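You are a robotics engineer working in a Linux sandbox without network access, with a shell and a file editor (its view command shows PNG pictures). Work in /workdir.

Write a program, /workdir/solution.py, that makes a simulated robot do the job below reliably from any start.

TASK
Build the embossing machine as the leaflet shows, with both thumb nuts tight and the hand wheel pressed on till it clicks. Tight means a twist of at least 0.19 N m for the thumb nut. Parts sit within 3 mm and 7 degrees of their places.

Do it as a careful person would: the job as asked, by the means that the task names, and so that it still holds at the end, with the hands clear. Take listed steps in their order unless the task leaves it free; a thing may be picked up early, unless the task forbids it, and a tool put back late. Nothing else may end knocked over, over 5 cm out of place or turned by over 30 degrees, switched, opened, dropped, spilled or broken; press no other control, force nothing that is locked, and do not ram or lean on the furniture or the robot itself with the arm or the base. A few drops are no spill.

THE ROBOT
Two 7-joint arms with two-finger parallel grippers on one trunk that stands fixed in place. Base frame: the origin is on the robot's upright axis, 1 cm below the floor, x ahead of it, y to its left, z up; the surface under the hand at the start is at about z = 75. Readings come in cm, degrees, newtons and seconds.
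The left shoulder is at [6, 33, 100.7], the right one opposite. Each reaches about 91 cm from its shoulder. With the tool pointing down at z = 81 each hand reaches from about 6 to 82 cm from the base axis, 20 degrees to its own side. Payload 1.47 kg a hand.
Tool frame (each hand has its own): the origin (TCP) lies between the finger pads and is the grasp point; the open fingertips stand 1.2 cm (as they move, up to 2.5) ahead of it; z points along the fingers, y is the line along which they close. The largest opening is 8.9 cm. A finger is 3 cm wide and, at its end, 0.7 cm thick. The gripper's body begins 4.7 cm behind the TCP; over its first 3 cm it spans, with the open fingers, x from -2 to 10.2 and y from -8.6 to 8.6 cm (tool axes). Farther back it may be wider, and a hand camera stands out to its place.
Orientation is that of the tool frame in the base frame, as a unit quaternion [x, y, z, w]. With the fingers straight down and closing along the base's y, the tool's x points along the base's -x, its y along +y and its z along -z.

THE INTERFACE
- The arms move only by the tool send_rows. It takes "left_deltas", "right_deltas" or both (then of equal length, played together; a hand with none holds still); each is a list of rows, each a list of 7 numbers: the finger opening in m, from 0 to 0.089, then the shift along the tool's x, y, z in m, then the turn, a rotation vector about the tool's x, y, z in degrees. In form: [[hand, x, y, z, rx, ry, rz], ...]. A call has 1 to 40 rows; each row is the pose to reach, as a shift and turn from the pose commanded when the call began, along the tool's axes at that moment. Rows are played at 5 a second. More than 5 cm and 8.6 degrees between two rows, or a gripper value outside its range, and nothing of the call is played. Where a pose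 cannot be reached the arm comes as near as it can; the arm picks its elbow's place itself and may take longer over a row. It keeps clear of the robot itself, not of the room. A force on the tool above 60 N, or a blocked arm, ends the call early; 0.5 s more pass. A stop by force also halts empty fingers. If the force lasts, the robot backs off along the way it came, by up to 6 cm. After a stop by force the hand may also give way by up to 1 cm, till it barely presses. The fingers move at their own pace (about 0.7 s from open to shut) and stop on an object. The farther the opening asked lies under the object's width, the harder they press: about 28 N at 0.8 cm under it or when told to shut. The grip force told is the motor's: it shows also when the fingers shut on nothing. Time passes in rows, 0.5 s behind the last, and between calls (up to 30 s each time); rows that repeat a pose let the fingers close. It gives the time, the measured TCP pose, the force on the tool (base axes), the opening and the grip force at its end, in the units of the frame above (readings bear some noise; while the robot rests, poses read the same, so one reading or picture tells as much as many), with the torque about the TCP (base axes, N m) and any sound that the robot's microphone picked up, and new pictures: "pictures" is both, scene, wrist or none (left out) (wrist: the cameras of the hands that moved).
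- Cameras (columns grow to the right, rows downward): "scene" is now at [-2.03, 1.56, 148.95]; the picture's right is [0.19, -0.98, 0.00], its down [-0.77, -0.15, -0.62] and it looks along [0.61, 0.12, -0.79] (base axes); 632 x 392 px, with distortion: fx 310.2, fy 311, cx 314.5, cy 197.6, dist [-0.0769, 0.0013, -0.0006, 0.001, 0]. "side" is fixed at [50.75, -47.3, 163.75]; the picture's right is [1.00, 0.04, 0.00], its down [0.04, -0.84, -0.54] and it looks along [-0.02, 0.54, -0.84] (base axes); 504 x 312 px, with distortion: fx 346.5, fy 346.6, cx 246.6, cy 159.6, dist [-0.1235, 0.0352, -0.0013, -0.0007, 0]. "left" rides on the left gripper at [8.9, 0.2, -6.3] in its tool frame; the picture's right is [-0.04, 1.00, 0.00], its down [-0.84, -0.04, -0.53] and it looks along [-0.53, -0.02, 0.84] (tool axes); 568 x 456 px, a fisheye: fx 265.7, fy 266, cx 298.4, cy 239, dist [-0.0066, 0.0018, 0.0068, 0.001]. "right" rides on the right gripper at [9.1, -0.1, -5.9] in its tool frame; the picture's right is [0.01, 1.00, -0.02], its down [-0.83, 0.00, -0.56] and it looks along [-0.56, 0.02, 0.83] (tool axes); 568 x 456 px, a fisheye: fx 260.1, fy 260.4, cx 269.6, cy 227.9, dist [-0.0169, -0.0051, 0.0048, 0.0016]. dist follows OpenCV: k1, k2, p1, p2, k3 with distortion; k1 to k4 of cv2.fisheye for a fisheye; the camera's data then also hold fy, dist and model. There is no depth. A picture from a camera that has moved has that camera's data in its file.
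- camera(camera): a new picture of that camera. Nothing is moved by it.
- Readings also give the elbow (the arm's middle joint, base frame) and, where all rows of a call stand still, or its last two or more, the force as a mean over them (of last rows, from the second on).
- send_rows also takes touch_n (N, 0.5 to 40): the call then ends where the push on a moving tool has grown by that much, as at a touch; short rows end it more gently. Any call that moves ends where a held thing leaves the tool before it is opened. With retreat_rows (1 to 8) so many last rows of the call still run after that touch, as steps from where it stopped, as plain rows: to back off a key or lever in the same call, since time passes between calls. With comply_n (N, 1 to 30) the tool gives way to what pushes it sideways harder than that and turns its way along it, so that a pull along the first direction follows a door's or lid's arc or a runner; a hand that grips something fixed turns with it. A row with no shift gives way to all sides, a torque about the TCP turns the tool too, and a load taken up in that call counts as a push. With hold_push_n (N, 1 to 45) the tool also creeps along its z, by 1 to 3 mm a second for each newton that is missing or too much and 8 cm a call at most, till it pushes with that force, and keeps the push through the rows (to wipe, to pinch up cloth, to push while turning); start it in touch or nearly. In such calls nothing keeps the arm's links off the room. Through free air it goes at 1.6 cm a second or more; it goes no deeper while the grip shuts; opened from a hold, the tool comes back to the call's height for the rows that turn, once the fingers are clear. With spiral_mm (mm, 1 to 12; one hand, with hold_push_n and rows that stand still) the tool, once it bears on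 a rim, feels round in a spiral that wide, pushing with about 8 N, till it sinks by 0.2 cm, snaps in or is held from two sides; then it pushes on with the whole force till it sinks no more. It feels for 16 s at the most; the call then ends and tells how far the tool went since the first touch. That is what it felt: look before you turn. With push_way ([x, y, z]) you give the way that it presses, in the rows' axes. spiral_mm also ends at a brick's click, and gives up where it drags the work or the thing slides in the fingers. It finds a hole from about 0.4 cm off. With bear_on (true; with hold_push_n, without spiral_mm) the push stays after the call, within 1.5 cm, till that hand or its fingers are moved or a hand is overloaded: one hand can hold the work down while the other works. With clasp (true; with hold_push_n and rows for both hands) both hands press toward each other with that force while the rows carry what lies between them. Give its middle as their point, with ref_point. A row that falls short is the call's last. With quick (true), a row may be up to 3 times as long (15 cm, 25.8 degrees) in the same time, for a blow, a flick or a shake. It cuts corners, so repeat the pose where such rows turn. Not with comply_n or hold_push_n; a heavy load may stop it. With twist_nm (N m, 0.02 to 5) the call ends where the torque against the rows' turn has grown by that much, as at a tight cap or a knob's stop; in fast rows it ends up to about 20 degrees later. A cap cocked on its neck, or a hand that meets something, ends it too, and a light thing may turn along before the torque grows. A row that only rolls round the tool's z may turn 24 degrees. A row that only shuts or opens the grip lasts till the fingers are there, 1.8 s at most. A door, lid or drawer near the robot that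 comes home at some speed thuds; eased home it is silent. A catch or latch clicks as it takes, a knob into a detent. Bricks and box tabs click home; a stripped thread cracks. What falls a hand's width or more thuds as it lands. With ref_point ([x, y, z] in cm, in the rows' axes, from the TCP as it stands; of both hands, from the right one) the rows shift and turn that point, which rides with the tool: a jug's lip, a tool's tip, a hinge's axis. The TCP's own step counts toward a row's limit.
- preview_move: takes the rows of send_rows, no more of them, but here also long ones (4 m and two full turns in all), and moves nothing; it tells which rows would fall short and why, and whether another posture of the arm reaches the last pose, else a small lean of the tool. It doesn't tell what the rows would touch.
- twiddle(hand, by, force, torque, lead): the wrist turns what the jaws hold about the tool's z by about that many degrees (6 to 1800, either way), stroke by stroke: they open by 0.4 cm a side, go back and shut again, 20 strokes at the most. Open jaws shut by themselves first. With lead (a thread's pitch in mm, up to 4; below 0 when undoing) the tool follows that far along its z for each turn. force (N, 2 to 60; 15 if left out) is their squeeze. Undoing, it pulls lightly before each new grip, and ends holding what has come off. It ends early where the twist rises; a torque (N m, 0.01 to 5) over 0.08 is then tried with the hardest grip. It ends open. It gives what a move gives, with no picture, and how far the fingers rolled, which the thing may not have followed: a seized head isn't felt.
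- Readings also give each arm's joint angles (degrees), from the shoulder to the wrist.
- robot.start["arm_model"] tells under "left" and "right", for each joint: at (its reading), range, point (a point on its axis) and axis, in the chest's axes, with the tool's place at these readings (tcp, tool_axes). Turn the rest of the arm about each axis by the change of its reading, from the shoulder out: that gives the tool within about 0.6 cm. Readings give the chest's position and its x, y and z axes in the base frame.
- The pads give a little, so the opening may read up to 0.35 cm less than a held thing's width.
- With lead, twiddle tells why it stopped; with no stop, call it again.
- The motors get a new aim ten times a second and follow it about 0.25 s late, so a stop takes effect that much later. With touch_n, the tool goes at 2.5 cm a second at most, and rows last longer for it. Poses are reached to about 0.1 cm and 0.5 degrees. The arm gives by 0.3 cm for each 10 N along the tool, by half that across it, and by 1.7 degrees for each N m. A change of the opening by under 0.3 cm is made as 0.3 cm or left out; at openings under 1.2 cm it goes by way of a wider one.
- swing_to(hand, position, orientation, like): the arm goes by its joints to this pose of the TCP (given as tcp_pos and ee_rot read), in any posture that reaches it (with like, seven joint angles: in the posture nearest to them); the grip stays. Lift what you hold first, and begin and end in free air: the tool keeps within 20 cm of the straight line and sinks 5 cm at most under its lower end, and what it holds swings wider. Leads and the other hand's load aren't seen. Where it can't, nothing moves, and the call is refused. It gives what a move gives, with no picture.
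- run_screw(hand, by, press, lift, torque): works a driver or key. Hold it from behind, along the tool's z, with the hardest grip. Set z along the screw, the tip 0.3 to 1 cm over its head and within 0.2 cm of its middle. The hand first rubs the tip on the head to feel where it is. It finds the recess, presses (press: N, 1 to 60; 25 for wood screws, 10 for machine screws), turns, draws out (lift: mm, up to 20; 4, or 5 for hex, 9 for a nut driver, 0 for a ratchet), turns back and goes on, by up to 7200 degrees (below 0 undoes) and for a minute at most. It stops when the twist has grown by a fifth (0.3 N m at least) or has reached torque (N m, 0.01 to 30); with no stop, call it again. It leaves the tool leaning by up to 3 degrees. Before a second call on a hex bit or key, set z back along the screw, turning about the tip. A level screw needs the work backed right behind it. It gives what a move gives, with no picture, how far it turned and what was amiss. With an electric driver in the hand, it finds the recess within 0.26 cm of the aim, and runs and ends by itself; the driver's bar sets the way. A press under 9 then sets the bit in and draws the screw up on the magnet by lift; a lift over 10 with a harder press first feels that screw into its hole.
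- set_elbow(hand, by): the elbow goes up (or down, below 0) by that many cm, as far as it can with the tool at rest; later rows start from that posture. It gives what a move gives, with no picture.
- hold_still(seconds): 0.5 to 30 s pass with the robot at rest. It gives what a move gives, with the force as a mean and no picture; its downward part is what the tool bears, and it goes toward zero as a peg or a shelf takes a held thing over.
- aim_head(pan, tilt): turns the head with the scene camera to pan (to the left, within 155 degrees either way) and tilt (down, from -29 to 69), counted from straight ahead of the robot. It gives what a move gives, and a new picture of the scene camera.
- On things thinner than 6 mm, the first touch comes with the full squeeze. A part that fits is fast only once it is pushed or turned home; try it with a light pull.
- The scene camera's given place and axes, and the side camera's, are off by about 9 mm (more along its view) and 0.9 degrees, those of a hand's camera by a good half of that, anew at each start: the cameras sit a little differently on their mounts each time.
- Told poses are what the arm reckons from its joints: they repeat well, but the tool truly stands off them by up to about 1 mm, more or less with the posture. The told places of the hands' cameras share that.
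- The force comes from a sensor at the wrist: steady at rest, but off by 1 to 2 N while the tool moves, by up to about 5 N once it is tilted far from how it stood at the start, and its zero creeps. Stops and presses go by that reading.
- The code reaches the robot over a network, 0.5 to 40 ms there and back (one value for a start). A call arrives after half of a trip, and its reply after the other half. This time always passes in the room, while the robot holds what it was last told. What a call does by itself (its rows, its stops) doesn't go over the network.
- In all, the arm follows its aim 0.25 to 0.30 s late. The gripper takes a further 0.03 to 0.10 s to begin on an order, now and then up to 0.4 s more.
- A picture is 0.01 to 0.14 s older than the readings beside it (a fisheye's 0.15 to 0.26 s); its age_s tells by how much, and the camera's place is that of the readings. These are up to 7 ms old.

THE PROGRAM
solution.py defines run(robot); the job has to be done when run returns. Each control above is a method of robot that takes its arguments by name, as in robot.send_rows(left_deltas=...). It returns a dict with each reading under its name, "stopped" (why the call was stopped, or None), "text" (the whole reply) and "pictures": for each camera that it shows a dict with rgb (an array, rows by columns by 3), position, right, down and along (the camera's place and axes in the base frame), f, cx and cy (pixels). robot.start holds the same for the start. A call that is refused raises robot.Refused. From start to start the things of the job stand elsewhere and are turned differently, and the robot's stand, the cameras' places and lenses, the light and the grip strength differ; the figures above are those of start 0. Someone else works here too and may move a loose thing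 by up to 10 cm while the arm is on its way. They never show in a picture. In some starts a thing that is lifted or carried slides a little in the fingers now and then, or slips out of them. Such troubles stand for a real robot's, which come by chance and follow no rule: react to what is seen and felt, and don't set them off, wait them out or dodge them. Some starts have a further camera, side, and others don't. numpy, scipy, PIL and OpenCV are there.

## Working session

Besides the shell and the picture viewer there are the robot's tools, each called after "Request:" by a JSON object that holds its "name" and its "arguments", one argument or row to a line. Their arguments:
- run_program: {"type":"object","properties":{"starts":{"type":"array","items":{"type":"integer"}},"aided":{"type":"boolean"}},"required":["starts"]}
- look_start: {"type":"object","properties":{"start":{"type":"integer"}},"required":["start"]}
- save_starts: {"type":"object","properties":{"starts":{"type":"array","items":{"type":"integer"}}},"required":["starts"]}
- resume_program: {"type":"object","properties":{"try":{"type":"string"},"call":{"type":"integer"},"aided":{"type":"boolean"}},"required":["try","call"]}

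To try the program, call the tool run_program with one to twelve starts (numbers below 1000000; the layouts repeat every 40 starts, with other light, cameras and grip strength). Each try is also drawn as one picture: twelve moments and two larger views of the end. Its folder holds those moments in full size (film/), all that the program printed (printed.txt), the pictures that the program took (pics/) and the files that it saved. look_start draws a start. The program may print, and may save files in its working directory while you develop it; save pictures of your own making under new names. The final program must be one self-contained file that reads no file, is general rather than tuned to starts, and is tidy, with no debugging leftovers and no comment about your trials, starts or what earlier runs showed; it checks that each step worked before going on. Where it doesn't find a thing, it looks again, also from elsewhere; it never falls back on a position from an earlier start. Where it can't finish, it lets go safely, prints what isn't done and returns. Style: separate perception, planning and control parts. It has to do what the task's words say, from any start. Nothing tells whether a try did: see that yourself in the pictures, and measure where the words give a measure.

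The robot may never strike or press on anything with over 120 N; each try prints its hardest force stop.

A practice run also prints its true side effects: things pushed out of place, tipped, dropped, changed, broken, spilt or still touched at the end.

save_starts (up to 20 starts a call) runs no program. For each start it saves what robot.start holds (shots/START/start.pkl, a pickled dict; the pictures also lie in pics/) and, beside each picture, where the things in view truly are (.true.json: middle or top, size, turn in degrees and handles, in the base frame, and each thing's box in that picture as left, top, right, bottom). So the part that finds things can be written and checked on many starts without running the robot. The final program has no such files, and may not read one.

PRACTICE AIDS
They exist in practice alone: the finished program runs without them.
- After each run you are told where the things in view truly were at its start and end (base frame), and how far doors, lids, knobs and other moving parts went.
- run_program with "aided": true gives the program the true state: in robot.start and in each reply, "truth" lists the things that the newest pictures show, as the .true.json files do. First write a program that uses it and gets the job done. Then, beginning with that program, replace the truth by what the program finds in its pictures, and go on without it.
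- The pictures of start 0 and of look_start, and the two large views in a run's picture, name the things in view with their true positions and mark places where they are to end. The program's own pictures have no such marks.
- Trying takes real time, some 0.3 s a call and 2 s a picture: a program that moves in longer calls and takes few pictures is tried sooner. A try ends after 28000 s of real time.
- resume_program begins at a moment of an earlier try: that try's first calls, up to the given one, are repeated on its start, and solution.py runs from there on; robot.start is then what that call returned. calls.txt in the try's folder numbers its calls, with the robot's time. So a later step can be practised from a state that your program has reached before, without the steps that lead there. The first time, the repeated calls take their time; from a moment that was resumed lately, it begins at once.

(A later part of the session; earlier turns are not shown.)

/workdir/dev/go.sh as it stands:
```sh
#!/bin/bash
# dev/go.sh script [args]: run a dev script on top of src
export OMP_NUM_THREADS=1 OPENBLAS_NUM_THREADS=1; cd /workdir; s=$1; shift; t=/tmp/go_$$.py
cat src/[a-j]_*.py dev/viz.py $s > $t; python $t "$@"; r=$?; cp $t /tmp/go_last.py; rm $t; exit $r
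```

Request:
{"name": "run_program", "arguments": {
  "starts": [45,60,79,46,48,49,56,58,59,78],
  "aided": true
}}

```text
start 45: the program ran to its end; ended at 1428 s after 741 calls; force stops 0; side effects: none; picture: runs/033_start45/film.png
truly, at the start (base frame, cm): long roller middle [42.8, 43.2, 76.8], turned -1.0 degrees; short roller middle [49.0, 43.9, 76.8], turned -1.0 degrees; top bridge middle [58.5, 37.4, 76.3], turned -104.0 degrees; bearing block middle [55.9, -2.2, 75.7], turned 54.0 degrees; bearing block middle [51.4, -9.8, 75.1], turned -17.0 degrees; bearing block middle [55.5, -9.3, 75.7], turned 159.0 degrees; bearing block middle [56.2, -14.3, 75.7], turned 91.0 degrees; feed platform middle [72.1, -2.3, 76.7], turned -88.0 degrees; feed platform middle [76.8, -17.3, 76.4], turned -61.0 degrees; thumb nut middle [66.7, -9.3, 75.5], turned -77.0 degrees; thumb nut middle [63.3, -15.5, 75.5], turned -32.0 degrees; hand wheel middle [61.8, -3.1, 77.9], turned 87.0 degrees; embosser frame middle [54.9, 18.9, 79.8], turned -24.0 degrees; fittings board middle [64.9, -8.4, 76.7], turned -93.0 degrees; roller board middle [50.0, 43.6, 75.3], turned -91.0 degrees
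truly, at the end (base frame, cm): long roller middle [50.0, 12.6, 78.5], turned 47.0 degrees; short roller middle [49.4, 13.1, 81.3], turned 47.0 degrees; top bridge middle [49.7, 12.8, 84.9], turned -44.0 degrees; bearing block middle [53.1, 9.6, 82.7], turned -43.0 degrees; bearing block middle [46.1, 16.2, 79.9], turned 137.0 degrees; bearing block middle [53.1, 9.6, 79.9], turned -43.0 degrees; bearing block middle [46.1, 16.2, 82.7], turned 136.0 degrees; feed platform middle [53.2, 16.5, 77.8], turned 136.0 degrees; feed platform middle [46.2, 9.1, 77.8], turned -44.0 degrees; thumb nut middle [44.9, 15.2, 85.0], turned -36.0 degrees; thumb nut middle [54.5, 10.5, 85.0], turned -118.0 degrees; hand wheel middle [55.6, 7.3, 78.5], turned -134.0 degrees; roller board middle [50.0, 43.6, 75.3], turned -91.0 degrees
The nut is tightened to 0.34 N m.
The nut is tightened to 0.34 N m.
The machine is built.

start 60: the program ran to its end; ended at 1006 s after 436 calls; force stops 0; side effects: none; picture: runs/033_start60/film.png
truly, at the start (base frame, cm): long roller middle [53.2, 14.3, 77.2], turned -163.0 degrees; short roller middle [59.5, 17.0, 77.2], turned -163.0 degrees; top bridge middle [66.5, 18.4, 77.2], turned 107.0 degrees; bearing block middle [45.1, -25.8, 76.1], turned 79.0 degrees; bearing block middle [39.5, -31.4, 75.4], turned 64.0 degrees; bearing block middle [49.3, -39.1, 76.1], turned 71.0 degrees; bearing block middle [41.2, -41.8, 76.1], turned -97.0 degrees; feed platform middle [59.7, -33.1, 77.1], turned 67.0 degrees; feed platform middle [58.5, -46.1, 77.1], turned -113.0 degrees; thumb nut middle [49.6, -46.1, 75.8], turned 166.0 degrees; thumb nut middle [47.0, -41.9, 75.8], turned 65.0 degrees; hand wheel middle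 [50.5, -31.3, 78.4], turned 73.0 degrees; embosser frame middle [58.2, -6.6, 80.6], turned -73.0 degrees; roller board middle [60.4, 17.1, 75.6], turned -73.0 degrees; fittings board middle [52.3, -37.9, 77.1], turned -107.0 degrees
truly, at the end (base frame, cm): long roller middle [58.4, -7.3, 79.2], turned -163.0 degrees; short roller middle [58.2, -6.5, 82.3], turned -163.0 degrees; top bridge middle [63.6, 13.9, 76.3], turned 99.0 degrees; bearing block middle [56.7, -1.7, 80.7], turned 105.0 degrees; bearing block middle [59.7, -11.9, 80.7], turned -72.0 degrees; bearing block middle [59.8, -11.9, 83.8], turned -73.0 degrees; bearing block middle [56.7, -1.6, 83.8], turned 106.0 degrees; feed platform middle [59.7, -33.1, 77.1], turned 67.0 degrees; feed platform middle [58.5, -46.1, 77.1], turned -113.0 degrees; thumb nut middle [49.6, -46.1, 75.8], turned 166.0 degrees; thumb nut middle [47.0, -41.9, 75.8], turned 65.0 degrees; hand wheel middle [50.5, -31.3, 78.4], turned 73.0 degrees; fittings board middle [52.3, -37.9, 77.1], turned -107.0 degrees
lower bearing block at the wheel end: the fingers missed the block
upper bearing block at the gear end: the block is not where it was
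top bridge: the left arm did not arrive: stopped in row 12 (left hand): the held thing left the tool; the commanded pose is now the measured one
top bridge: the fingers missed the bridge
top bridge: the fingers missed the bridge
top bridge: the fingers missed the bridge
top bridge: the fingers missed the bridge
top bridge: the fingers missed the bridge
top bridge: the fingers missed the bridge
top bridge: the fingers missed the bridge
top bridge: the fingers missed the bridge
top bridge: the fingers missed the bridge
top bridge: the fingers missed the bridge
top bridge: the fingers missed the bridge
Not done: top bridge, thumb nut at the gear end, thumb nut at the wheel end, rear feed platform, front feed platform, hand wheel

start 79: the program ran to its end; ended at 1676 s after 603 calls; force stops 0; side effects: none; picture: runs/033_start79/film.png
truly, at the start (base frame, cm): long roller middle [57.3, 44.0, 77.2], turned 13.0 degrees; short roller middle [63.3, 46.2, 77.2], turned 13.0 degrees; top bridge middle [68.9, 48.6, 77.1], turned 99.0 degrees; bearing block middle [67.6, -7.9, 76.1], turned 94.0 degrees; bearing block middle [62.1, -3.8, 76.1], turned 16.0 degrees; bearing block middle [65.4, -13.4, 76.1], turned 80.0 degrees; bearing block middle [67.1, -16.5, 76.1], turned -21.0 degrees; feed platform middle [73.3, -0.5, 77.1], turned 97.0 degrees; feed platform middle [82.1, -8.4, 77.1], turned 177.0 degrees; thumb nut middle [73.5, -9.3, 75.8], turned 126.0 degrees; thumb nut middle [72.4, -13.4, 75.8], turned -166.0 degrees; hand wheel middle [66.6, -3.7, 78.3], turned 117.0 degrees; embosser frame middle [64.6, 23.4, 80.3], turned -54.0 degrees
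truly, at the end (base frame, cm): long roller middle [62.3, 16.9, 79.0], turned -24.0 degrees; short roller middle [62.5, 17.6, 81.9], turned -24.0 degrees; top bridge middle [68.8, 48.5, 77.1], turned 99.0 degrees; bearing block middle [67.7, -7.9, 76.1], turned 94.0 degrees; bearing block middle [64.5, 22.0, 83.4], turned 66.0 degrees; bearing block middle [60.4, 12.8, 80.5], turned -114.0 degrees; bearing block middle [64.5, 22.0, 80.5], turned 66.0 degrees; feed platform middle [73.4, -0.4, 77.1], turned 97.0 degrees; feed platform middle [82.1, -8.4, 77.1], turned 177.0 degrees; thumb nut middle [73.5, -9.3, 75.8], turned 126.0 degrees; thumb nut middle [72.4, -13.3, 75.8], turned -166.0 degrees; hand wheel middle [67.4, -6.0, 76.9], turned -1.0 degrees
lower bearing block at the gear end: the fingers met something on their way to the block
lower bearing block at the gear end: the fingers met something on their way to the block
upper bearing block at the gear end: the block is not where it was
upper bearing block at the wheel end: the block is not where it was
upper bearing block at the wheel end: the block is not where it was
looking for the block: the right arm did not arrive: it fell short
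upper bearing block at the wheel end: no block is to be seen
looking for the block: the right arm did not arrive: it fell short
upper bearing block at the wheel end: no block is to be seen
Not done: upper bearing block at the wheel end, top bridge, thumb nut at the gear end, thumb nut at the wheel end, rear feed platform, front feed platform, hand wheel

start 46: the program ran to its end; ended at 1504 s after 780 calls; force stops 0; side effects: none; picture: runs/033_start46/film.png
truly, at the start (base frame, cm): long roller middle [45.6, 22.8, 77.2], turned 21.0 degrees; short roller middle [51.2, 25.7, 77.2], turned 21.0 degrees; top bridge middle [57.6, 31.0, 77.2], turned -71.0 degrees; bearing block middle [52.3, -12.6, 76.1], turned 144.0 degrees; bearing block middle [52.2, -20.1, 76.1], turned -98.0 degrees; bearing block middle [55.1, -21.3, 76.1], turned 52.0 degrees; bearing block middle [55.3, -29.4, 76.1], turned 165.0 degrees; feed platform middle [66.6, -8.9, 76.8], turned 71.0 degrees; feed platform middle [67.1, -23.6, 77.1], turned -10.0 degrees; thumb nut middle [58.4, -22.1, 75.9], turned 99.0 degrees; thumb nut middle [59.4, -26.8, 75.9], turned -68.0 degrees; hand wheel middle [57.4, -14.4, 78.4], turned 100.0 degrees; roller board middle [52.4, 25.9, 75.7], turned -69.0 degrees; embosser frame middle [60.8, 5.7, 80.3], turned -56.0 degrees; fittings board middle [61.8, -18.9, 77.1], turned -78.0 degrees
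truly, at the end (base frame, cm): long roller middle [51.2, 4.2, 79.1], turned -12.0 degrees; short roller middle [51.3, 4.9, 81.9], turned -11.0 degrees; top bridge middle [51.3, 4.5, 85.6], turned -101.0 degrees; bearing block middle [52.2, 9.5, 83.3], turned 79.0 degrees; bearing block middle [50.3, -0.1, 80.5], turned -101.0 degrees; bearing block middle [52.2, 9.5, 80.5], turned 79.0 degrees; bearing block middle [50.3, -0.1, 83.3], turned -101.0 degrees; feed platform middle [46.1, 5.6, 78.3], turned 79.0 degrees; feed platform middle [56.3, 3.6, 78.3], turned -101.0 degrees; thumb nut middle [51.9, -0.8, 85.7], turned -105.0 degrees; thumb nut middle [50.7, 10.0, 85.7], turned 59.0 degrees; hand wheel middle [49.6, -3.5, 79.1], turned -10.0 degrees
lower bearing block at the wheel end: the right arm did not arrive: stopped in row 6 (right hand): the held thing left the tool; the commanded pose is now the measured one
The nut is tightened to 0.30 N m.
The nut is tightened to 0.34 N m.
The machine is built.

start 48: the program ran to its end; ended at 1422 s after 733 calls; force stops 0; side effects: none; picture: runs/033_start48/film.png
truly, at the start (base frame, cm): long roller middle [59.2, 32.7, 77.1], turned 11.0 degrees; short roller middle [65.2, 34.5, 77.1], turned 11.0 degrees; top bridge middle [72.2, 33.2, 77.0], turned -73.0 degrees; bearing block middle [60.2, -16.3, 75.4], turned 120.0 degrees; bearing block middle [66.5, -10.7, 76.0], turned -37.0 degrees; bearing block middle [69.0, -23.0, 76.0], turned 109.0 degrees; bearing block middle [69.9, -26.7, 76.0], turned 143.0 degrees; feed platform middle [75.8, -7.4, 76.7], turned -27.0 degrees; feed platform middle [82.4, -16.8, 77.0], turned -120.0 degrees; thumb nut middle [70.9, -20.0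, 75.8], turned -138.0 degrees; thumb nut middle [76.5, -26.3, 75.8], turned -81.0 degrees; hand wheel middle [70.0, -14.4, 78.2], turned 113.0 degrees; embosser frame middle [67.2, 5.2, 80.2], turned -59.0 degrees; roller board middle [66.4, 34.5, 75.6], turned -79.0 degrees
truly, at the end (base frame, cm): long roller middle [61.6, 3.0, 78.9], turned -37.0 degrees; short roller middle [62.0, 3.5, 81.7], turned -37.0 degrees; top bridge middle [61.8, 3.2, 85.4], turned 53.0 degrees; bearing block middle [64.8, 7.3, 83.2], turned 53.0 degrees; bearing block middle [58.9, -0.5, 80.3], turned -128.0 degrees; bearing block middle [64.8, 7.3, 80.3], turned 52.0 degrees; bearing block middle [59.0, -0.5, 83.2], turned -127.0 degrees; feed platform middle [66.0, 0.2, 78.1], turned 53.0 degrees; feed platform middle [57.7, 6.4, 78.1], turned -127.0 degrees; thumb nut middle [63.6, 8.5, 85.5], turned -149.0 degrees; thumb nut middle [60.0, -1.9, 85.5], turned -87.0 degrees; hand wheel middle [56.8, -3.3, 78.9], turned 142.0 degrees
upper bearing block at the gear end: the block is not where it was
The nut is tightened to 0.34 N m.
The nut is tightened to 0.33 N m.
The machine is built.

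start 49: the program ran to its end; ended at 1465 s after 743 calls; force stops 0; side effects: none; picture: runs/033_start49/film.png
truly, at the start (base frame, cm): long roller middle [50.2, 30.9, 76.4], turned -135.0 degrees; short roller middle [54.5, 36.4, 76.4], turned -135.0 degrees; top bridge middle [61.9, 40.5, 76.4], turned -34.0 degrees; bearing block middle [55.7, -9.6, 75.2], turned -10.0 degrees; bearing block middle [64.2, -15.4, 75.2], turned 163.0 degrees; bearing block middle [62.6, -25.6, 75.2], turned -72.0 degrees; bearing block middle [52.5, -25.9, 75.2], turned 150.0 degrees; feed platform middle [69.8, -12.4, 76.3], turned -75.0 degrees; feed platform middle [69.4, -23.7, 76.3], turned 140.0 degrees; thumb nut middle [58.4, -18.2, 75.0], turned 7.0 degrees; thumb nut middle [59.3, -23.2, 75.0], turned -82.0 degrees; hand wheel middle [61.6, -11.3, 77.6], turned 82.0 degrees; fittings board middle [64.4, -17.6, 76.3], turned -98.0 degrees; embosser frame middle [64.4, 8.2, 79.8], turned -58.0 degrees
truly, at the end (base frame, cm): long roller middle [52.3, 7.0, 78.4], turned -166.0 degrees; short roller middle [52.1, 7.7, 81.5], turned -166.0 degrees; top bridge middle [52.3, 7.4, 85.5], turned 104.0 degrees; bearing block middle [50.8, 12.7, 80.0], turned 104.0 degrees; bearing block middle [53.5, 2.2, 83.1], turned -77.0 degrees; bearing block middle [50.8, 12.7, 83.1], turned 104.0 degrees; bearing block middle [53.5, 2.2, 80.0], turned -74.0 degrees; feed platform middle [46.7, 6.0, 77.6], turned 104.0 degrees; feed platform middle [57.7, 8.8, 77.6], turned 104.0 degrees; thumb nut middle [55.3, 2.3, 85.6], turned 179.0 degrees; thumb nut middle [49.0, 12.5, 85.6], turned 85.0 degrees; hand wheel middle [54.4, -1.4, 78.4], turned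 -176.0 degrees; roller board middle [55.3, 36.8, 74.8], turned -45.0 degrees
thumb nut at the gear end: the right arm did not arrive: stopped in row 11 (right hand): the held thing left the tool; the commanded pose is now the measured one
The nut is tightened to 0.34 N m.
The nut is tightened to 0.33 N m.
The machine is built.

start 56: the program ran to its end; ended at 1447 s after 788 calls; force stops 0; side effects: none; picture: runs/033_start56/film.png
truly, at the start (base frame, cm): long roller middle [62.9, 25.9, 76.3], turned -35.0 degrees; short roller middle [68.6, 22.8, 76.3], turned -35.0 degrees; top bridge middle [71.3, 14.3, 76.1], turned 44.0 degrees; bearing block middle [52.1, -22.5, 75.2], turned -59.0 degrees; bearing block middle [48.5, -29.0, 75.2], turned 50.0 degrees; bearing block middle [55.7, -39.1, 75.2], turned 128.0 degrees; bearing block middle [68.3, -37.2, 75.2], turned 42.0 degrees; feed platform middle [65.2, -28.2, 76.3], turned -74.0 degrees; feed platform middle [63.6, -39.0, 76.3], turned 92.0 degrees; thumb nut middle [59.0, -33.4, 75.0], turned 51.0 degrees; thumb nut middle [49.6, -35.5, 75.0], turned -35.0 degrees; hand wheel middle [55.3, -26.8, 77.5], turned 82.0 degrees; fittings board middle [58.0, -32.7, 76.3], turned -98.0 degrees; embosser frame middle [64.2, -4.6, 79.5], turned -116.0 degrees
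truly, at the end (base frame, cm): long roller middle [61.6, -5.2, 78.2], turned -35.0 degrees; short roller middle [62.0, -4.6, 81.2], turned -35.0 degrees; top bridge middle [61.9, -4.9, 85.0], turned 55.0 degrees; bearing block middle [64.8, -0.6, 82.6], turned 55.0 degrees; bearing block middle [58.9, -9.0, 79.7], turned -125.0 degrees; bearing block middle [64.8, -0.7, 79.7], turned 55.0 degrees; bearing block middle [58.9, -9.0, 82.6], turned -125.0 degrees; feed platform middle [57.4, -1.7, 77.5], turned 55.0 degrees; feed platform middle [66.3, -7.9, 77.5], turned 55.0 degrees; thumb nut middle [63.6, 0.6, 85.1], turned 163.0 degrees; thumb nut middle [60.2, -10.2, 85.1], turned 2.0 degrees; hand wheel middle [56.8, -11.9, 78.2], turned 144.0 degrees
The nut is tightened to 0.36 N m.
The nut is tightened to 0.33 N m.
The machine is built.

start 58: the program ran to its end; ended at 1569 s after 763 calls; force stops 0; side effects: none; picture: runs/033_start58/film.png
truly, at the start (base frame, cm): long roller middle [54.8, 36.1, 75.8], turned 3.0 degrees; short roller middle [61.3, 37.2, 75.8], turned 2.0 degrees; top bridge middle [69.2, 37.4, 75.8], turned 92.0 degrees; bearing block middle [72.8, -14.6, 74.7], turned -140.0 degrees; bearing block middle [63.5, -16.7, 74.7], turned -157.0 degrees; bearing block middle [67.5, -23.2, 74.7], turned 97.0 degrees; bearing block middle [70.2, -29.3, 74.7], turned -78.0 degrees; feed platform middle [77.1, -10.4, 75.8], turned -23.0 degrees; feed platform middle [81.8, -22.6, 75.8], turned 56.0 degrees; thumb nut middle [71.6, -20.7, 74.5], turned -18.0 degrees; thumb nut middle [75.2, -26.2, 74.5], turned 167.0 degrees; hand wheel middle [68.2, -13.4, 77.0], turned 120.0 degrees; embosser frame middle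 [72.2, 16.5, 79.1], turned -93.0 degrees; roller board middle [62.4, 37.0, 74.3], turned -87.0 degrees; embosser leaflet middle [94.5, 21.2, 86.4], turned -83.0 degrees; fittings board middle [74.0, -16.4, 75.8], turned -60.0 degrees
truly, at the end (base frame, cm): long roller middle [60.8, 8.4, 77.8], turned -48.0 degrees; short roller middle [61.3, 9.0, 80.7], turned -48.0 degrees; top bridge middle [61.1, 8.7, 84.6], turned -138.0 degrees; bearing block middle [64.9, 12.2, 82.2], turned 42.0 degrees; bearing block middle [57.4, 5.4, 79.2], turned -137.0 degrees; bearing block middle [64.9, 12.2, 79.2], turned 42.0 degrees; bearing block middle [57.4, 5.4, 82.2], turned -137.0 degrees; feed platform middle [64.8, 4.7, 77.0], turned 42.0 degrees; feed platform middle [57.4, 12.7, 77.0], turned 43.0 degrees; thumb nut middle [64.0, 13.7, 84.7], turned 82.0 degrees; thumb nut middle [58.3, 3.8, 84.7], turned -94.0 degrees; hand wheel middle [54.7, 2.9, 77.8], turned -48.0 degrees
The nut is tightened to 0.34 N m.
The nut is tightened to 0.32 N m.
The machine is built.

start 59: the program ran to its end; ended at 1543 s after 612 calls; force stops 0; side effects: none; picture: runs/033_start59/film.png
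truly, at the start (base frame, cm): long roller middle [53.2, 23.5, 76.3], turned -1.0 degrees; short roller middle [60.3, 24.3, 76.3], turned 180.0 degrees; top bridge middle [68.9, 23.2, 76.3], turned 75.0 degrees; bearing block middle [46.4, -19.9, 75.1], turned 163.0 degrees; bearing block middle [47.3, -27.2, 75.1], turned -177.0 degrees; bearing block middle [56.4, -36.8, 75.1], turned 17.0 degrees; bearing block middle [45.4, -36.6, 75.1], turned 168.0 degrees; feed platform middle [64.3, -30.7, 76.2], turned 83.0 degrees; feed platform middle [65.7, -40.7, 75.9], turned 16.0 degrees; thumb nut middle [50.2, -30.2, 74.9], turned 127.0 degrees; thumb nut middle [51.7, -34.7, 74.9], turned 136.0 degrees; hand wheel middle [53.7, -22.9, 77.5], turned 81.0 degrees; embosser frame middle [61.0, -2.5, 79.7], turned -51.0 degrees; fittings board middle [56.4, -29.2, 76.2], turned -99.0 degrees; roller board middle [61.2, 24.0, 74.7], turned -91.0 degrees
truly, at the end (base frame, cm): long roller middle [45.7, 4.1, 78.3], turned 79.0 degrees; short roller middle [44.9, 4.1, 81.4], turned -101.0 degrees; top bridge middle [45.0, 4.2, 85.4], turned 169.0 degrees; bearing block middle [39.9, 5.2, 79.8], turned 170.0 degrees; bearing block middle [50.4, 3.1, 82.9], turned -11.0 degrees; bearing block middle [39.8, 5.2, 82.9], turned 168.0 degrees; bearing block middle [50.4, 3.1, 79.8], turned -11.0 degrees; feed platform middle [64.4, -30.5, 76.2], turned 84.0 degrees; feed platform middle [65.7, -40.6, 75.9], turned 15.0 degrees; thumb nut middle [40.6, 4.9, 86.0], turned -61.0 degrees; thumb nut middle [50.5, -12.0, 74.3], turned -145.0 degrees; hand wheel middle [53.6, -23.0, 77.5], turned 89.0 degrees
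thumb nut at the gear end: the part is not seen in its seat
thumb nut at the gear end: there is no way to take the thumb nut at the gear end to its place
thumb nut at the gear end: there is no way to take the thumb nut at the gear end to its place
thumb nut at the gear end: there is no way to take the thumb nut at the gear end to its place
thumb nut at the gear end: there is no way to take the thumb nut at the gear end to its place
Not done: thumb nut at the gear end, thumb nut at the wheel end, rear feed platform, front feed platform, hand wheel

start 78: the program ran to its end; ended at 1503 s after 767 calls; force stops 0; side effects: none; picture: runs/033_start78/film.png
truly, at the start (base frame, cm): long roller middle [62.1, 22.4, 76.6], turned -14.0 degrees; short roller middle [68.7, 21.5, 76.6], turned -14.0 degrees; top bridge middle [75.8, 20.4, 76.6], turned 64.0 degrees; bearing block middle [62.8, -24.8, 75.5], turned -106.0 degrees; bearing block middle [54.5, -23.9, 74.9], turned 8.0 degrees; bearing block middle [58.2, -35.3, 75.5], turned 102.0 degrees; bearing block middle [52.2, -39.9, 75.5], turned 134.0 degrees; feed platform middle [71.7, -32.9, 76.5], turned 107.0 degrees; feed platform middle [66.4, -42.7, 76.5], turned -70.0 degrees; thumb nut middle [68.9, -48.8, 75.3], turned 27.0 degrees; thumb nut middle [58.8, -39.9, 75.3], turned -4.0 degrees; hand wheel middle [64.6, -29.9, 77.8], turned 64.0 degrees; fittings board middle [65.4, -36.5, 76.5], turned -116.0 degrees; roller board middle [69.7, 21.0, 75.1], turned -104.0 degrees; embosser frame middle [75.0, -1.2, 79.8], turned -82.0 degrees
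truly, at the end (base frame, cm): long roller middle [62.9, -9.3, 78.5], turned -14.0 degrees; short roller middle [63.1, -8.6, 81.5], turned -13.0 degrees; top bridge middle [63.1, -8.9, 85.3], turned 77.0 degrees; bearing block middle [64.2, -3.9, 83.0], turned 77.0 degrees; bearing block middle [64.2, -3.8, 80.0], turned 76.0 degrees; bearing block middle [61.9, -13.8, 83.0], turned -103.0 degrees; bearing block middle [61.8, -13.8, 80.0], turned -104.0 degrees; feed platform middle [57.8, -7.6, 77.7], turned 77.0 degrees; feed platform middle [68.3, -10.1, 77.7], turned -104.0 degrees; thumb nut middle [63.4, -14.6, 85.5], turned 109.0 degrees; thumb nut middle [62.6, -3.1, 85.5], turned -83.0 degrees; hand wheel middle [60.9, -17.3, 78.5], turned 166.0 degrees
The nut is tightened to 0.33 N m.
The nut is tightened to 0.35 N m.
The machine is built.
```

```bash
cd /workdir && cat dev/lg.sh dev/ov.py; grep -n "=====" runs/033_start60/log.txt | tail -14; 
```

```text
#!/bin/bash
# dev/lg.sh run from to [regex] [width]
awk -v a=$2 -v b=$3 '/^#/{n=substr($1,2)+0} n>=a && n<=b' /workdir/runs/$1/log.txt | grep -E "${4:-.}" | sed -E 's/  */ /g; s/ t=[0-9.None]*//; s/send_rows //; s/n=0 \{.camera[^}]*\} //; s/\[.taken.\]//; s/ M=\[[^]]*\]//; s/: the force on the tool changed by as much as was asked.*/ touch/; s/; the commanded.*//; s/ \{\}//; s/true-est/e/' | cut -c1-${5:-200}
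# dev/go.sh dev/ov.py run idx [cols size]: logged views with the state known at the next view drawn in
R=records(sys.argv[1]); idx=eval(sys.argv[2]); cols=int(sys.argv[3]) if len(sys.argv)>3 else 3; size=int(sys.argv[4]) if len(sys.argv)>4 else 560; ims=[]
for i in idx:
    v=mkview(R[i]); st=R[i]['state']; bs=[]
    if st:
        w=unpack(st); bs=w.things()
        if v.tool is not None and st['arms'][v.tag]['load']: l=Body(*st['arms'][v.tag]['load']); bs=[l.at(v.tool@l.pose)]+bs
    im=np.ascontiguousarray(draw(v,bs,size,focus='all',dots=len(sys.argv)<6)[size//10:-size//10]); cv2.putText(im,str(i),(5,20),0,.7,(0,255,0),2); ims.append(im)
save(tile(ims,cols))
301:>> ===== upper bearing block at the wheel end hover call 217 cpu 63
310:>> ===== top bridge call 222 cpu 63
326:>> ===== top bridge call 234 cpu 65
358:>> ===== top bridge call 259 cpu 72
381:>> ===== top bridge call 276 cpu 74
406:>> ===== top bridge call 295 cpu 77
430:>> ===== top bridge call 313 cpu 79
453:>> ===== top bridge call 330 cpu 81
477:>> ===== top bridge call 348 cpu 83
500:>> ===== top bridge call 365 cpu 86
524:>> ===== top bridge call 383 cpu 88
547:>> ===== top bridge call 400 cpu 91
571:>> ===== top bridge call 418 cpu 93
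594:>> ===== built call 435 cpu 96
```

```bash
cd /workdir && awk '/===== top bridge call/{c++} c>=1 && c<=3' runs/033_start60/log.txt | cut -c1-230 | head -90
```

```text
>> ===== top bridge call 222 cpu 63
#223 t=560.0 send_rows left n=20 {} p=[68.14, 16.62, 91.5] F=[0.02, -0.28, -0.11] M=[0.03, -0.01, 0.02] w=8.88/0.1 q=[23, 38, -12, 74, 7, 70, 147] 
#224 t=None camera left n=0 {'camera': 'left'} view 63 ['taken']
#225 t=565.0 send_rows left n=22 {} p=[68.79, 19.02, 89.24] F=[-0.34, -0.07, -0.15] M=[0.01, -0.03, 0.01] w=8.88/0.0 q=[5, 39, 10, 75, -7, 67, 33] 
#226 t=None camera left n=0 {'camera': 'left'} view 64 ['taken']
>> sight bridge 0.8 0.78 [ 0.03  0.02 -0.1   1.87  0.44  0.25] true-est [-0.05 -0.01  0.23] yaw -0.5 tilt 0
#227 t=569.8 send_rows left n=19 {} p=[66.65, 18.43, 82.79] F=[0.37, 0.02, -0.38] M=[-0.02, 0.05, 0.02] w=2.69/0.0 q=[-6, 41, 25, 85, -18, 58, -49] 
#228 t=571.0 swing_to left n=0 {} p=[66.64, 18.52, 82.78] F=[-0.2, -0.4, -0.6] M=[0.06, -0.02, 0.02] w=2.69/0.0 q=[12, 38, 1, 86, 0, 56, -60] 
#229 t=None camera left n=0 {'camera': 'left'} view 65 ['taken']
>> sight bridge 0.65 0.62 [ 0.04 -0.01  0.   -0.    0.    0.15] true-est [-0.   -0.02  0.23] yaw -0.6 tilt 0
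#230 t=574.4 send_rows left n=11 {'touch_n': 4.0} p=[66.51, 18.4, 79.66] F=[0.17, -0.12, -0.05] M=[-0.01, 0.05, 0.01] w=2.69/0.1 q=[12, 41, 1, 88, 0, 52, -59] 
#231 t=575.9 send_rows left n=5 {'touch_n': 4.0} p=[66.53, 18.38, 79.21] F=[0.14, -0.36, -0.14] M=[0.06, 0.04, 0.01] w=2.69/0.0 q=[12, 41, 1, 87, 0, 52, -59] 
#232 t=577.2 send_rows left n=2 {} p=[66.53, 18.38, 79.21] F=[0.09, -0.35, -0.12] M=[0.05, 0.03, 0.01] w=1.47/28.2 q=[12, 41, 1, 87, 0, 52, -59] 
#233 t=579.2 send_rows left n=7 {'touch_n': 12.0} p=[66.58, 18.39, 81.75] F=[-0.1, -0.3, -0.7] M=[0.04, -0.02, 0.01] w=1.47/27.5 q=[12, 39, 1, 86, 0, 55, -59] 
#234 t=582.3 send_rows left n=40 {} p=[66.12, 14.39, 92.59] F=[-0.2, 0.2, 0.4] M=[-0.02, -0.03, 0.01] w=0.0/23.0 q=[18, 34, -2, 77, 2, 70, -28] ['heard: thud', 'stopped in row 12 (left hand): the held thing left the tool; the comm
>> TROUBLE the left arm did not arrive: stopped in row 12 (left hand): the held thing left the tool; the commanded pose is now the measured one
>> ===== top bridge call 234 cpu 65
#235 t=585.9 send_rows left n=15 {} p=[57.91, -9.19, 98.29] F=[-0.52, -0.3, 0.12] M=[0.01, -0.04, 0.01] w=8.88/0.1 q=[34, 46, 10, 48, -7, 86, -55] 
#236 t=None camera left n=0 {'camera': 'left'} view 66 ['taken']
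#237 t=590.1 send_rows left n=18 {} p=[55.9, -6.5, 98.2] F=[-0.24, -0.43, -0.17] M=[0.06, -0.01, 0.01] w=8.88/0.0 q=[22, 37, 26, 66, -15, 80, -141] 
#238 t=591.3 swing_to left n=0 {} p=[55.83, -6.5, 98.22] F=[-0.1, -0.3, 0.1] M=[0.04, 0.0, 0.02] w=8.88/0.1 q=[38, 34, 0, 67, 0, 79, -149] 
#239 t=None camera left n=0 {'camera': 'left'} view 67 ['taken']
>> frame 0.71 [ 0.06 -0.09 -0.    0.    0.   -0.13] true-est [-0.07  0.05  0.04] yaw 0.5 tilt 0
>> sits 0.0 [ 0.    0.05 -0.02] [-3.95 -2.21 -0.6 ] true-est [-18.19  11.78  -9.58] yaw -8.5 tilt 153
#240 t=595.7 send_rows left n=16 {} p=[68.24, 14.97, 89.28] F=[0.31, 0.0, -0.15] M=[0.04, 0.06, 0.02] w=8.88/0.1 q=[19, 39, -4, 73, 3, 67, -152] 
#241 t=None camera left n=0 {'camera': 'left'} view 68 ['taken']
#242 t=601.0 send_rows left n=23 {} p=[67.98, 12.38, 87.02] F=[0.22, -0.26, 0.18] M=[0.02, 0.04, 0.01] w=8.88/0.1 q=[35, 44, -26, 73, 20, 67, -39] 
#243 t=602.2 swing_to left n=0 {} p=[67.97, 12.42, 86.98] F=[0.4, -0.4, -0.3] M=[0.05, 0.08, 0.0] w=8.88/0.0 q=[18, 42, 1, 73, 0, 65, -29] 
#244 t=None camera left n=0 {'camera': 'left'} view 69 ['taken']
#245 t=606.3 send_rows left n=17 {} p=[68.01, 16.16, 86.99] F=[0.01, -0.22, -0.22] M=[0.04, 0.01, 0.01] w=8.88/0.0 q=[26, 40, -15, 77, 11, 64, 52] 
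#246 t=607.5 swing_to left n=0 {} p=[68.03, 16.19, 86.99] F=[0.0, -0.3, -0.1] M=[0.04, 0.0, 0.02] w=8.88/0.1 q=[16, 39, 0, 78, 0, 63, 58] 
#247 t=None camera left n=0 {'camera': 'left'} view 70 ['taken']
>> found bridge [(0.46, 25, [65.1, 14.2, 78.1])]
#248 t=614.4 send_rows left n=7 {} p=[63.45, 12.63, 92.51] F=[-0.3, -0.05, -0.12] M=[-0.02, -0.02, 0.01] w=8.88/0.2 q=[19, 29, 0, 85, 0, 66, 62] 
#249 t=None camera left n=0 {'camera': 'left'} view 71 ['taken']
#250 t=619.6 send_rows left n=23 {} p=[65.72, 11.81, 90.28] F=[-0.17, -0.15, -0.13] M=[0.02, -0.03, 0.02] w=8.88/0.1 q=[6, 37, 20, 78, -13, 68, -51] 
#251 t=620.7 swing_to left n=0 {} p=[65.64, 11.79, 90.31] F=[-0.1, 0.0, -0.4] M=[-0.01, -0.02, 0.01] w=8.88/0.0 q=[19, 35, 1, 78, -1, 67, -58] 
#252 t=None camera left n=0 {'camera': 'left'} view 72 ['taken']
>> sight bridge 0.43 0.41 [-0.09  0.08 -0.04 -0.    0.    0.01] true-est [-0.05 -0.8  -1.62] yaw -0.3 tilt 153
#253 t=625.2 send_rows left n=17 {} p=[66.69, 14.39, 83.31] F=[-0.15, -0.31, -0.48] M=[0.05, -0.02, 0.04] w=7.15/0.0 q=[19, 56, -10, 53, 14, 86, 19] 
#254 t=None camera left n=0 {'camera': 'left'} view 73 ['taken']
>> sight bridge 0.51 0.54 [-0.04  0.01  0.11  1.48  0.13  0.05] true-est [-0.09 -0.86 -1.71] yaw -0.4 tilt 153
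#255 t=628.6 send_rows left n=11 {'touch_n': 4.0} p=[65.91, 14.14, 80.37] F=[-0.01, -0.4, -0.24] M=[0.05, -0.01, 0.04] w=7.15/0.0 q=[20, 57, -9, 56, 14, 83, 18] 
#256 t=630.2 send_rows left n=5 {'touch_n': 4.0} p=[65.82, 14.17, 80.09] F=[0.2, -0.28, -0.1] M=[0.03, 0.02, 0.04] w=7.15/0.1 q=[20, 57, -9, 57, 14, 82, 18] 
#257 t=631.3 send_rows left n=2 {} p=[65.82, 14.17, 80.1] F=[0.2, -0.28, -0.03] M=[0.04, 0.03, 0.04] w=4.28/0.1 q=[20, 57, -9, 57, 14, 82, 18] 
#258 t=632.6 send_rows left n=2 {} p=[65.84, 14.16, 80.0] F=[-0.09, -0.11, -0.16] M=[0.0, -0.02, 0.03] w=7.15/0.1 q=[20, 57, -9, 57, 14, 82, 18] 
#259 t=634.6 send_rows left n=7 {} p=[66.82, 14.34, 83.41] F=[-0.2, -0.5, -0.1] M=[0.07, -0.03, 0.02] w=7.15/0.0 q=[18, 59, -9, 48, 14, 89, 19] 
>> TROUBLE the fingers missed the bridge
>> ===== top bridge call 259 cpu 72
#260 t=638.2 send_rows left n=15 {} p=[60.59, -6.04, 98.21] F=[-0.41, -0.24, 0.04] M=[0.03, -0.01, 0.02] w=8.88/0.0 q=[41, 48, -12, 44, 9, 89, 55] 
#261 t=None camera left n=0 {'camera': 'left'} view 74 ['taken']
#262 t=642.4 send_rows left n=18 {} p=[57.19, -4.58, 98.27] F=[-0.15, -0.01, -0.32] M=[0.01, 0.0, 0.01] w=8.88/0.1 q=[55, 37, -30, 67, 18, 80, 140] 
#263 t=643.7 swing_to left n=0 {} p=[57.27, -4.66, 98.29] F=[-0.2, 0.1, -0.1] M=[-0.02, -0.04, 0.01] w=8.88/0.0 q=[36, 34, 0, 66, 0, 79, 149] 
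#264 t=None camera left n=0 {'camera': 'left'} view 75 ['taken']
>> frame 0.75 [-0.06  0.13  0.01  0.    0.    0.14] true-est [-0.01 -0.08  0.03] yaw 0.4 tilt 0
>> sits 0.0 [-0.02  0.06  0.04] [-1.08 -0.16 -0.57] true-est [-18.1   11.69  -9.59] yaw -8.6 tilt 153
#265 t=647.6 send_rows left n=13 {} p=[66.75, 12.32, 92.55] F=[-0.36, -0.12, -0.4] M=[0.05, -0.04, 0.02] w=8.88/0.0 q=[24, 37, -7, 72, 4, 71, 149] 
#266 t=None camera left n=0 {'camera': 'left'} view 76 ['taken']
#267 t=652.7 send_rows left n=22 {} p=[67.47, 14.59, 90.32] F=[-0.18, -0.26, -0.09] M=[0.05, 0.02, 0.02] w=8.88/0.2 q=[8, 38, 12, 75, -8, 68, 33] 
#268 t=None camera left n=0 {'camera': 'left'} view 77 ['taken']
>> sight bridge 0.5 0.53 [ 0.03 -0.09 -0.04 -0.24 -0.17 -0.02] true-est [-0.08 -0.91 -1.64] yaw -0.3 tilt 153
#269 t=660.6 send_rows left n=34 {} p=[66.84, 14.27, 83.33] F=[0.07, -0.16, -0.43] M=[-0.01, -0.04, 0.05] w=7.15/0.2 q=[-2, 65, 42, 47, -28, 92, -145] 
#270 t=661.8 swing_to left n=0 {} p=[66.85, 14.32, 83.31] F=[-0.1, -0.5, -0.5] M=[0.07, 0.01, 0.04] w=7.15/0.1 q=[6, 60, 21, 48, -10, 89, -152] 
#271 t=None camera left n=0 {'camera': 'left'} view 78 ['taken']
>> sight bridge 0.49 0.48 [ 0.01  0.   -0.   -0.    0.02  0.04] true-est [-0.07 -0.91 -1.64] yaw -0.3 tilt 153
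#272 t=665.3 send_rows left n=12 {'touch_n': 4.0} p=[66.0, 14.17, 80.29] F=[-0.14, -0.16, -0.3] M=[0.03, 0.0, 0.03] w=7.15/0.0 q=[4, 59, 21, 56, -11, 83, -151] 
#273 t=666.9 send_rows left n=5 {'touch_n': 4.0} p=[65.84, 14.33, 79.95] F=[-0.12, -0.31, -0.19] M=[0.03, -0.03, 0.03] w=7.15/0.0 q=[4, 58, 21, 58, -10, 81, -151] 
#274 t=668.0 send_rows left n=2 {} p=[65.84, 14.33, 79.97] F=[-0.04, -0.29, 0.32] M=[0.04, -0.05, 0.03] w=4.37/0.1 q=[4, 58, 21, 58, -10, 81, -151] 
#275 t=669.3 send_rows left n=2 {} p=[65.85, 14.33, 79.97] F=[-0.1, -0.23, 0.2] M=[0.03, -0.03, 0.04] w=7.15/0.1 q=[4, 58, 21, 58, -10, 81, -151] 
#276 t=671.3 send_rows left n=7 {} p=[66.79, 14.4, 83.28] F=[-0.3, -0.1, 0.1] M=[0.01, -0.05, 0.04] w=7.15/0.0 q=[5, 59, 21, 50, -10, 88, -151] 
>> TROUBLE the fingers missed the bridge
```

```bash
cd /workdir && dev/go.sh dev/ov.py 033_start60 "[68,69,70,73]" 2 620 nodots
```

```text
(no output)
```

View /workdir/dev/m.png

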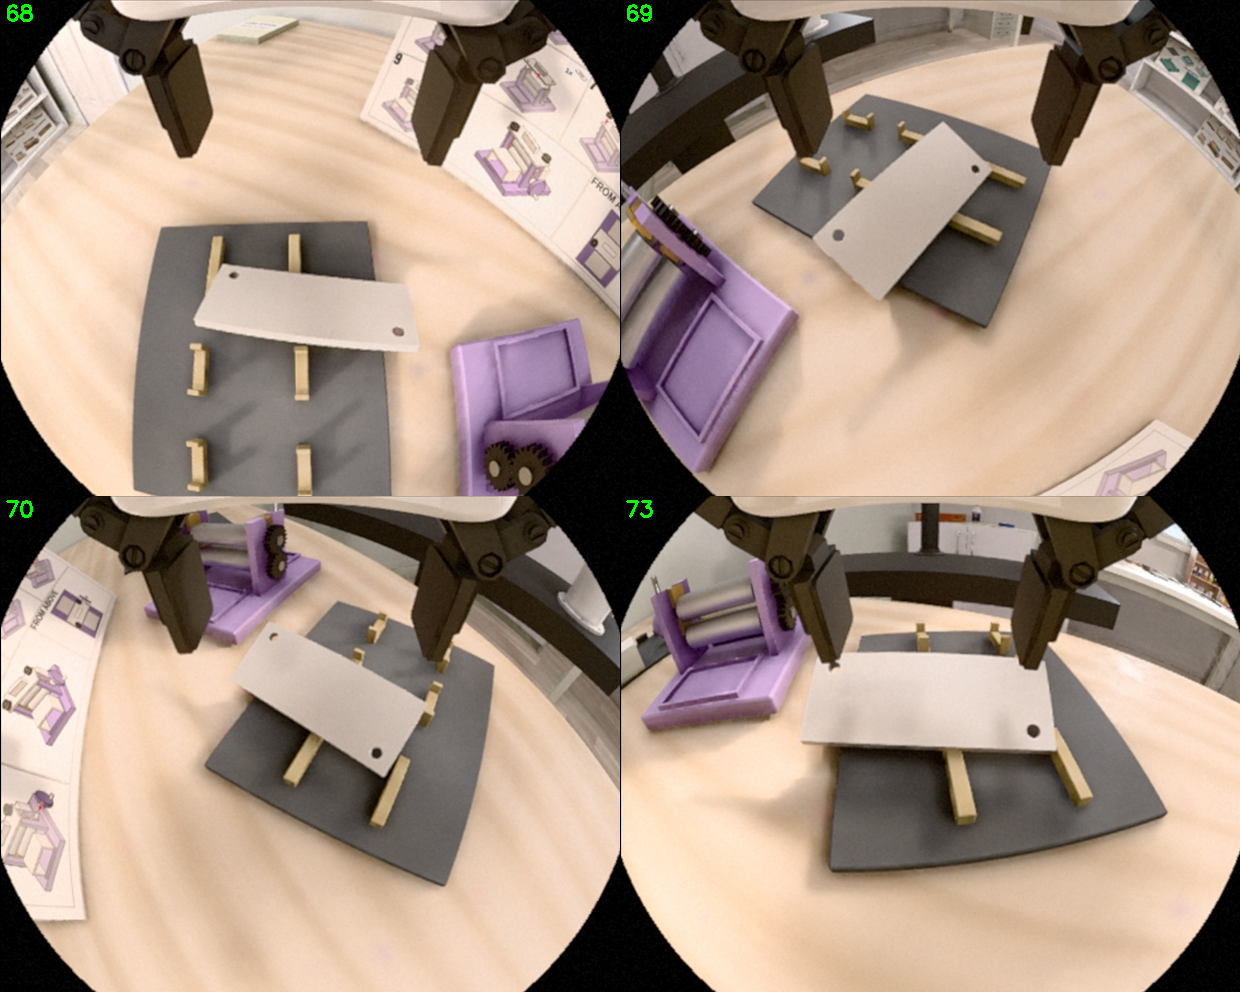

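```bash
cd /workdir && grep -E "^>> (=====|TROUBLE|found|sight|board)" runs/033_start79/log.txt | cut -c1-200 | sed -E 's/  */ /g' | head -70
```

```text
>> boards 0.51
>> board 0.27
>> found platform [(0.51, 2, [73.3, -0.6, 77.1]), (0.4, 6, [81.9, -8.5, 76.8])]
>> found wheel [(0.31, 0, [66.5, -3.7, 78.3])]
>> found block [(0.42, 0, [65.4, -13.5, 76.0]), (0.35, 0, [67.1, -16.5, 76.0]), (0.35, 0, [67.7, -8.1, 76.0]), (0.27, 90, [75.5, -0.1, 75.8])]
>> found nut [(0.37, 0, [72.4, -13.5, 75.8]), (0.13, 90, [68.0, -4.8, 76.3])]
>> board 0.46
>> found bridge [(0.69, 1, [69.0, 48.5, 77.1])]
>> found short roller [(0.6, 0, [63.4, 46.1, 77.2]), (0.53, 0, [57.2, 44.6, 77.2])]
>> ===== long roller call 39 cpu 56
>> sight long roller 0.53 0.58 [ 0.07 -0.02 0. 0. 0. 0.01] true-est [-0.16 -0.1 0.04] yaw 0.0 tilt 90
>> sight long roller 0.48 0.47 [-0.01 -0.05 0. 0. 0. 0.41] true-est [-0.18 -0.05 0.04] yaw -0.4 tilt 90
>> ===== long roller hover call 65 cpu 59
>> ===== lower bearing block at the gear end call 71 cpu 60
>> sight block 0.54 0.64 [0.16 0.09 0.03 0. 0. 2.19] true-est [0.06 0.11 0.07] yaw -0.7 tilt 0
>> sight block 0.5 0.66 [-0.06 -0.08 -0.06 0. 0. 0.25] true-est [0.03 0.02 0.13] yaw -1.0 tilt 0
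>> sight block 0.53 0.54 [ 0.01 0.08 0.03 0. -0. -1.64] true-est [-0.01 -0.04 0.07] yaw 1.6 tilt 0
>> sight block 0.5 0.61 [-0.05 -0.08 -0.04 0. -0. -0.53] true-est [0. 0.05 0.12] yaw 2.1 tilt 0
>> TROUBLE the fingers met something on their way to the block
>> ===== lower bearing block at the gear end call 101 cpu 63
>> sight block 0.66 0.66 [ 0.06 0.04 0. 0. -0. -0.1 ] true-est [-0.04 -0.01 0.11] yaw 2.2 tilt 0
>> sight block 0.64 0.62 [-0.01 -0.02 0.02 -0. 0. 0.1 ] true-est [-0.04 0.01 0.1 ] yaw 2.1 tilt 0
>> TROUBLE the fingers met something on their way to the block
>> ===== lower bearing block at the gear end call 111 cpu 64
>> sight block 0.55 0.49 [ 0.07 0.04 -0.03 0. 0. 3.99] true-est [-0.02 -0.06 0.13] yaw -0.1 tilt 0
>> sight block 0.42 0.58 [-0.04 0.1 0.02 0. 0. -0.16] true-est [ 0.08 -0.01 0.11] yaw 0.0 tilt 0
>> ===== lower bearing block at the gear end hover call 129 cpu 66
>> ===== lower bearing block at the wheel end call 134 cpu 66
>> sight block 0.6 0.65 [-0.04 0.03 -0.23 2.49 0.79 0.53] true-est [-0.02 0.03 0.33] yaw 1.6 tilt 0
>> sight block 0.54 0.6 [ 0.04 -0.05 0.14 -2.49 -0.78 0.17] true-est [-0.05 0.03 0.19] yaw 1.4 tilt 0
>> ===== lower bearing block at the wheel end hover call 153 cpu 68
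>> ===== short roller call 158 cpu 69
>> sight short roller 0.57 0.67 [ 0.07 -0.02 0. 0. 0. -0.18] true-est [-0.15 -0.19 0.04] yaw -0.1 tilt 90
>> sight short roller 0.54 0.5 [-0. -0.05 -0.08 1.88 0.41 0.06] true-est [-0.18 -0.15 0.12] yaw -0.2 tilt 90
>> ===== short roller hover call 174 cpu 71
>> ===== upper bearing block at the gear end call 179 cpu 71
>> sight block 0.04 0.08 [ 0.09 -0.06 -0. 0. 0. 1.93] true-est [-0.06 -0.07 0.1 ] yaw -2.2 tilt 0
>> TROUBLE the block is not where it was
>> ===== upper bearing block at the gear end call 185 cpu 72
>> found block [(0.44, 0, [62.6, -3.6, 76.0]), (0.16, 90, [53.2, -8.4, 75.2])]
>> sight block 0.6 0.58 [-0.04 -0.19 -0.02 0. 0. 3.34] true-est [-0.04 -0.01 0.13] yaw -0.5 tilt 0
>> sight block 0.58 0.69 [-0.02 -0.04 -0.03 0. 0. 0.41] true-est [-0.08 -0.01 0.16] yaw -0.9 tilt 0
>> ===== upper bearing block at the gear end hover call 211 cpu 80
>> ===== upper bearing block at the wheel end call 216 cpu 80
>> found block [(0.13, 90, [73.4, -9.7, 75.8])]
>> found block [(0.17, 90, [67.8, -7.9, 75.8])]
>> found block []
>> found block [(0.29, 90, [67.7, -8.2, 75.8])]
>> found block [(0.17, 90, [60.7, -0.2, 75.2])]
>> found block [(0.39, 90, [67.9, -8.2, 75.8])]
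>> sight block 0.19 0.25 [ 0.02 0.04 -0.08 1.13 -2.35 0. ] true-est [-0.27 -0.22 0.27] yaw -1.9 tilt 0
>> TROUBLE the block is not where it was
>> ===== upper bearing block at the wheel end call 275 cpu 107
>> found block [(0.12, 90, [73.3, -9.7, 75.8])]
>> found block [(0.23, 90, [73.5, -4.8, 75.8])]
>> found block [(0.1, 90, [72.3, -14.5, 75.8])]
>> found block [(0.16, 90, [67.8, -8.4, 75.8])]
>> found block [(0.1, 0, [72.2, 0.1, 76.0])]
>> found block [(0.26, 90, [73.1, -2.9, 75.8])]
>> found block [(0.19, 90, [60.5, -0.3, 75.2])]
>> found block [(0.46, 0, [67.9, -7.9, 76.0])]
>> sight block 0.25 0.37 [0.06 0.18 0.01 0. 0. 3.88] true-est [ 0.06 -0.04 0.1 ] yaw -1.5 tilt 0
>> TROUBLE the block is not where it was
>> ===== upper bearing block at the wheel end call 345 cpu 143
>> found block [(0.2, 90, [71.6, 2.4, 75.8])]
>> found block [(0.18, 90, [67.7, -8.2, 75.8])]
>> found block [(0.15, 90, [72.2, -14.6, 75.8])]
>> found block [(0.17, 90, [67.9, -8.4, 75.8])]
>> found block [(0.28, 90, [76.2, -4.1, 75.8])]
>> found block [(0.07, 90, [54.7, 9.0, 75.2])]
```

```bash
cd /workdir && grep -n "===== thumb nut at the gear" runs/033_start59/log.txt
```

```text
317:>> ===== thumb nut at the gear end call 223 cpu 57
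345:>> ===== thumb nut at the gear end hover call 242 cpu 60
361:>> ===== thumb nut at the gear end call 251 cpu 61
479:>> ===== thumb nut at the gear end call 347 cpu 114
583:>> ===== thumb nut at the gear end call 432 cpu 157
685:>> ===== thumb nut at the gear end call 515 cpu 200
```

```bash
cd /workdir && dev/lg.sh 033_start79 20 36 "camera|>>" 120; dev/lg.sh 033_start79 71 125 "camera|TROUBLE|touch" 150; dev/lg.sh 033_start79 179 195 "camera|TROUBLE" 100; dev/go.sh dev/ov.py 033_start79 "[8,9,10]" 3 560 nodots
```

```text
#21 camera right view 6 
>> boards 0.51
#26 camera right view 8 
#28 camera right view 9 
#31 camera right view 10 
>> board 0.27
>> found platform [(0.51, 2, [73.3, -0.6, 77.1]), (0.4, 6, [81.9, -8.5, 76.8])]
>> found wheel [(0.31, 0, [66.5, -3.7, 78.3])]
>> found block [(0.42, 0, [65.4, -13.5, 76.0]), (0.35, 0, [67.1, -16.5, 76.0]), (0.35, 0, [67.7, -8.1, 76.0]), (0.27, 90
>> found nut [(0.37, 0, [72.4, -13.5, 75.8]), (0.13, 90, [68.0, -4.8, 76.3])]
#34 camera left view 11 
#71 camera left view 21 
#74 camera right view 22 
#77 camera right view 23 
#80 camera right view 24 
#81 right n=12 {'touch_n': 4.0} p=[65.47, -12.65, 78.29] F=[0.12, 0.01, -0.24] w=3.19/0.0 q=[20, 43, -1, 86, 1, 51, 118] 
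#82 right n=4 {'touch_n': 4.0} p=[65.48, -12.65, 77.99] F=[0.15, -0.09, -0.18] w=3.19/0.0 q=[19, 43, -1, 86, 1, 51, 117] 
#84 right n=7 {'touch_n': 12.0} p=[65.49, -12.65, 80.52] F=[0.1, -0.3, -0.6] w=1.77/27.9 q=[20, 41, -1, 86, 1, 53, 117] 
#87 camera right view 25 
#88 right n=19 {'touch_n': 4.0} p=[62.55, -6.63, 78.01] F=[0.3, 0.0, 0.4] w=1.77/27.8 q=[24, 42, 2, 88, -1, 50, -64] ["stopped in row 17 (right hand) 
#94 camera left view 26 
#97 camera left view 27 
#99 camera left view 28 
#100 left n=11 {'touch_n': 4.0} p=[62.69, -3.76, 82.07] F=[-0.2, 0.4, -0.5] w=3.16/0.0 q=[36, 49, -5, 69, 8, 60, 117] ["stopped in row 3 (left hand) t
>> TROUBLE the fingers met something on their way to the block
#103 camera left view 29 
#105 camera left view 30 
#108 camera left view 31 
#109 left n=11 {'touch_n': 4.0} p=[62.59, -3.94, 80.26] F=[-0.5, 0.2, 0.3] w=3.16/0.1 q=[32, 50, 1, 70, 2, 58, -61] ["stopped in row 7 (left hand) tou
#110 left n=35 {'touch_n': 4.0} p=[62.56, -4.07, 80.05] F=[-0.9, -1.2, 0.0] w=3.13/0.1 q=[31, 50, 2, 70, 2, 58, -60] ["stopped in row 26 (left hand) t
>> TROUBLE the fingers met something on their way to the block
#113 camera left view 32 
#115 camera left view 33 
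#119 camera right view 34 
#120 right n=11 {'touch_n': 4.0} p=[64.95, -15.61, 78.78] F=[0.18, -0.09, -0.05] w=3.16/0.1 q=[14, 35, 4, 103, -19, 33, 54] 
#121 right n=5 {'touch_n': 4.0} p=[64.97, -15.59, 78.36] F=[0.13, -0.08, 0.01] w=3.16/0.0 q=[15, 35, 4, 102, -19, 34, 54] 
#123 right n=7 {'touch_n': 12.0} p=[64.98, -15.62, 80.89] F=[0.2, -0.3, -0.3] w=1.77/28.1 q=[14, 33, 5, 102, -18, 37, 52] 
#179 camera left view 49 
#182 camera right view 50 
#185 camera right view 51 
>> TROUBLE the block is not where it was
#187 camera right view 52 
#190 camera right view 53 
#193 camera right view 54 
```

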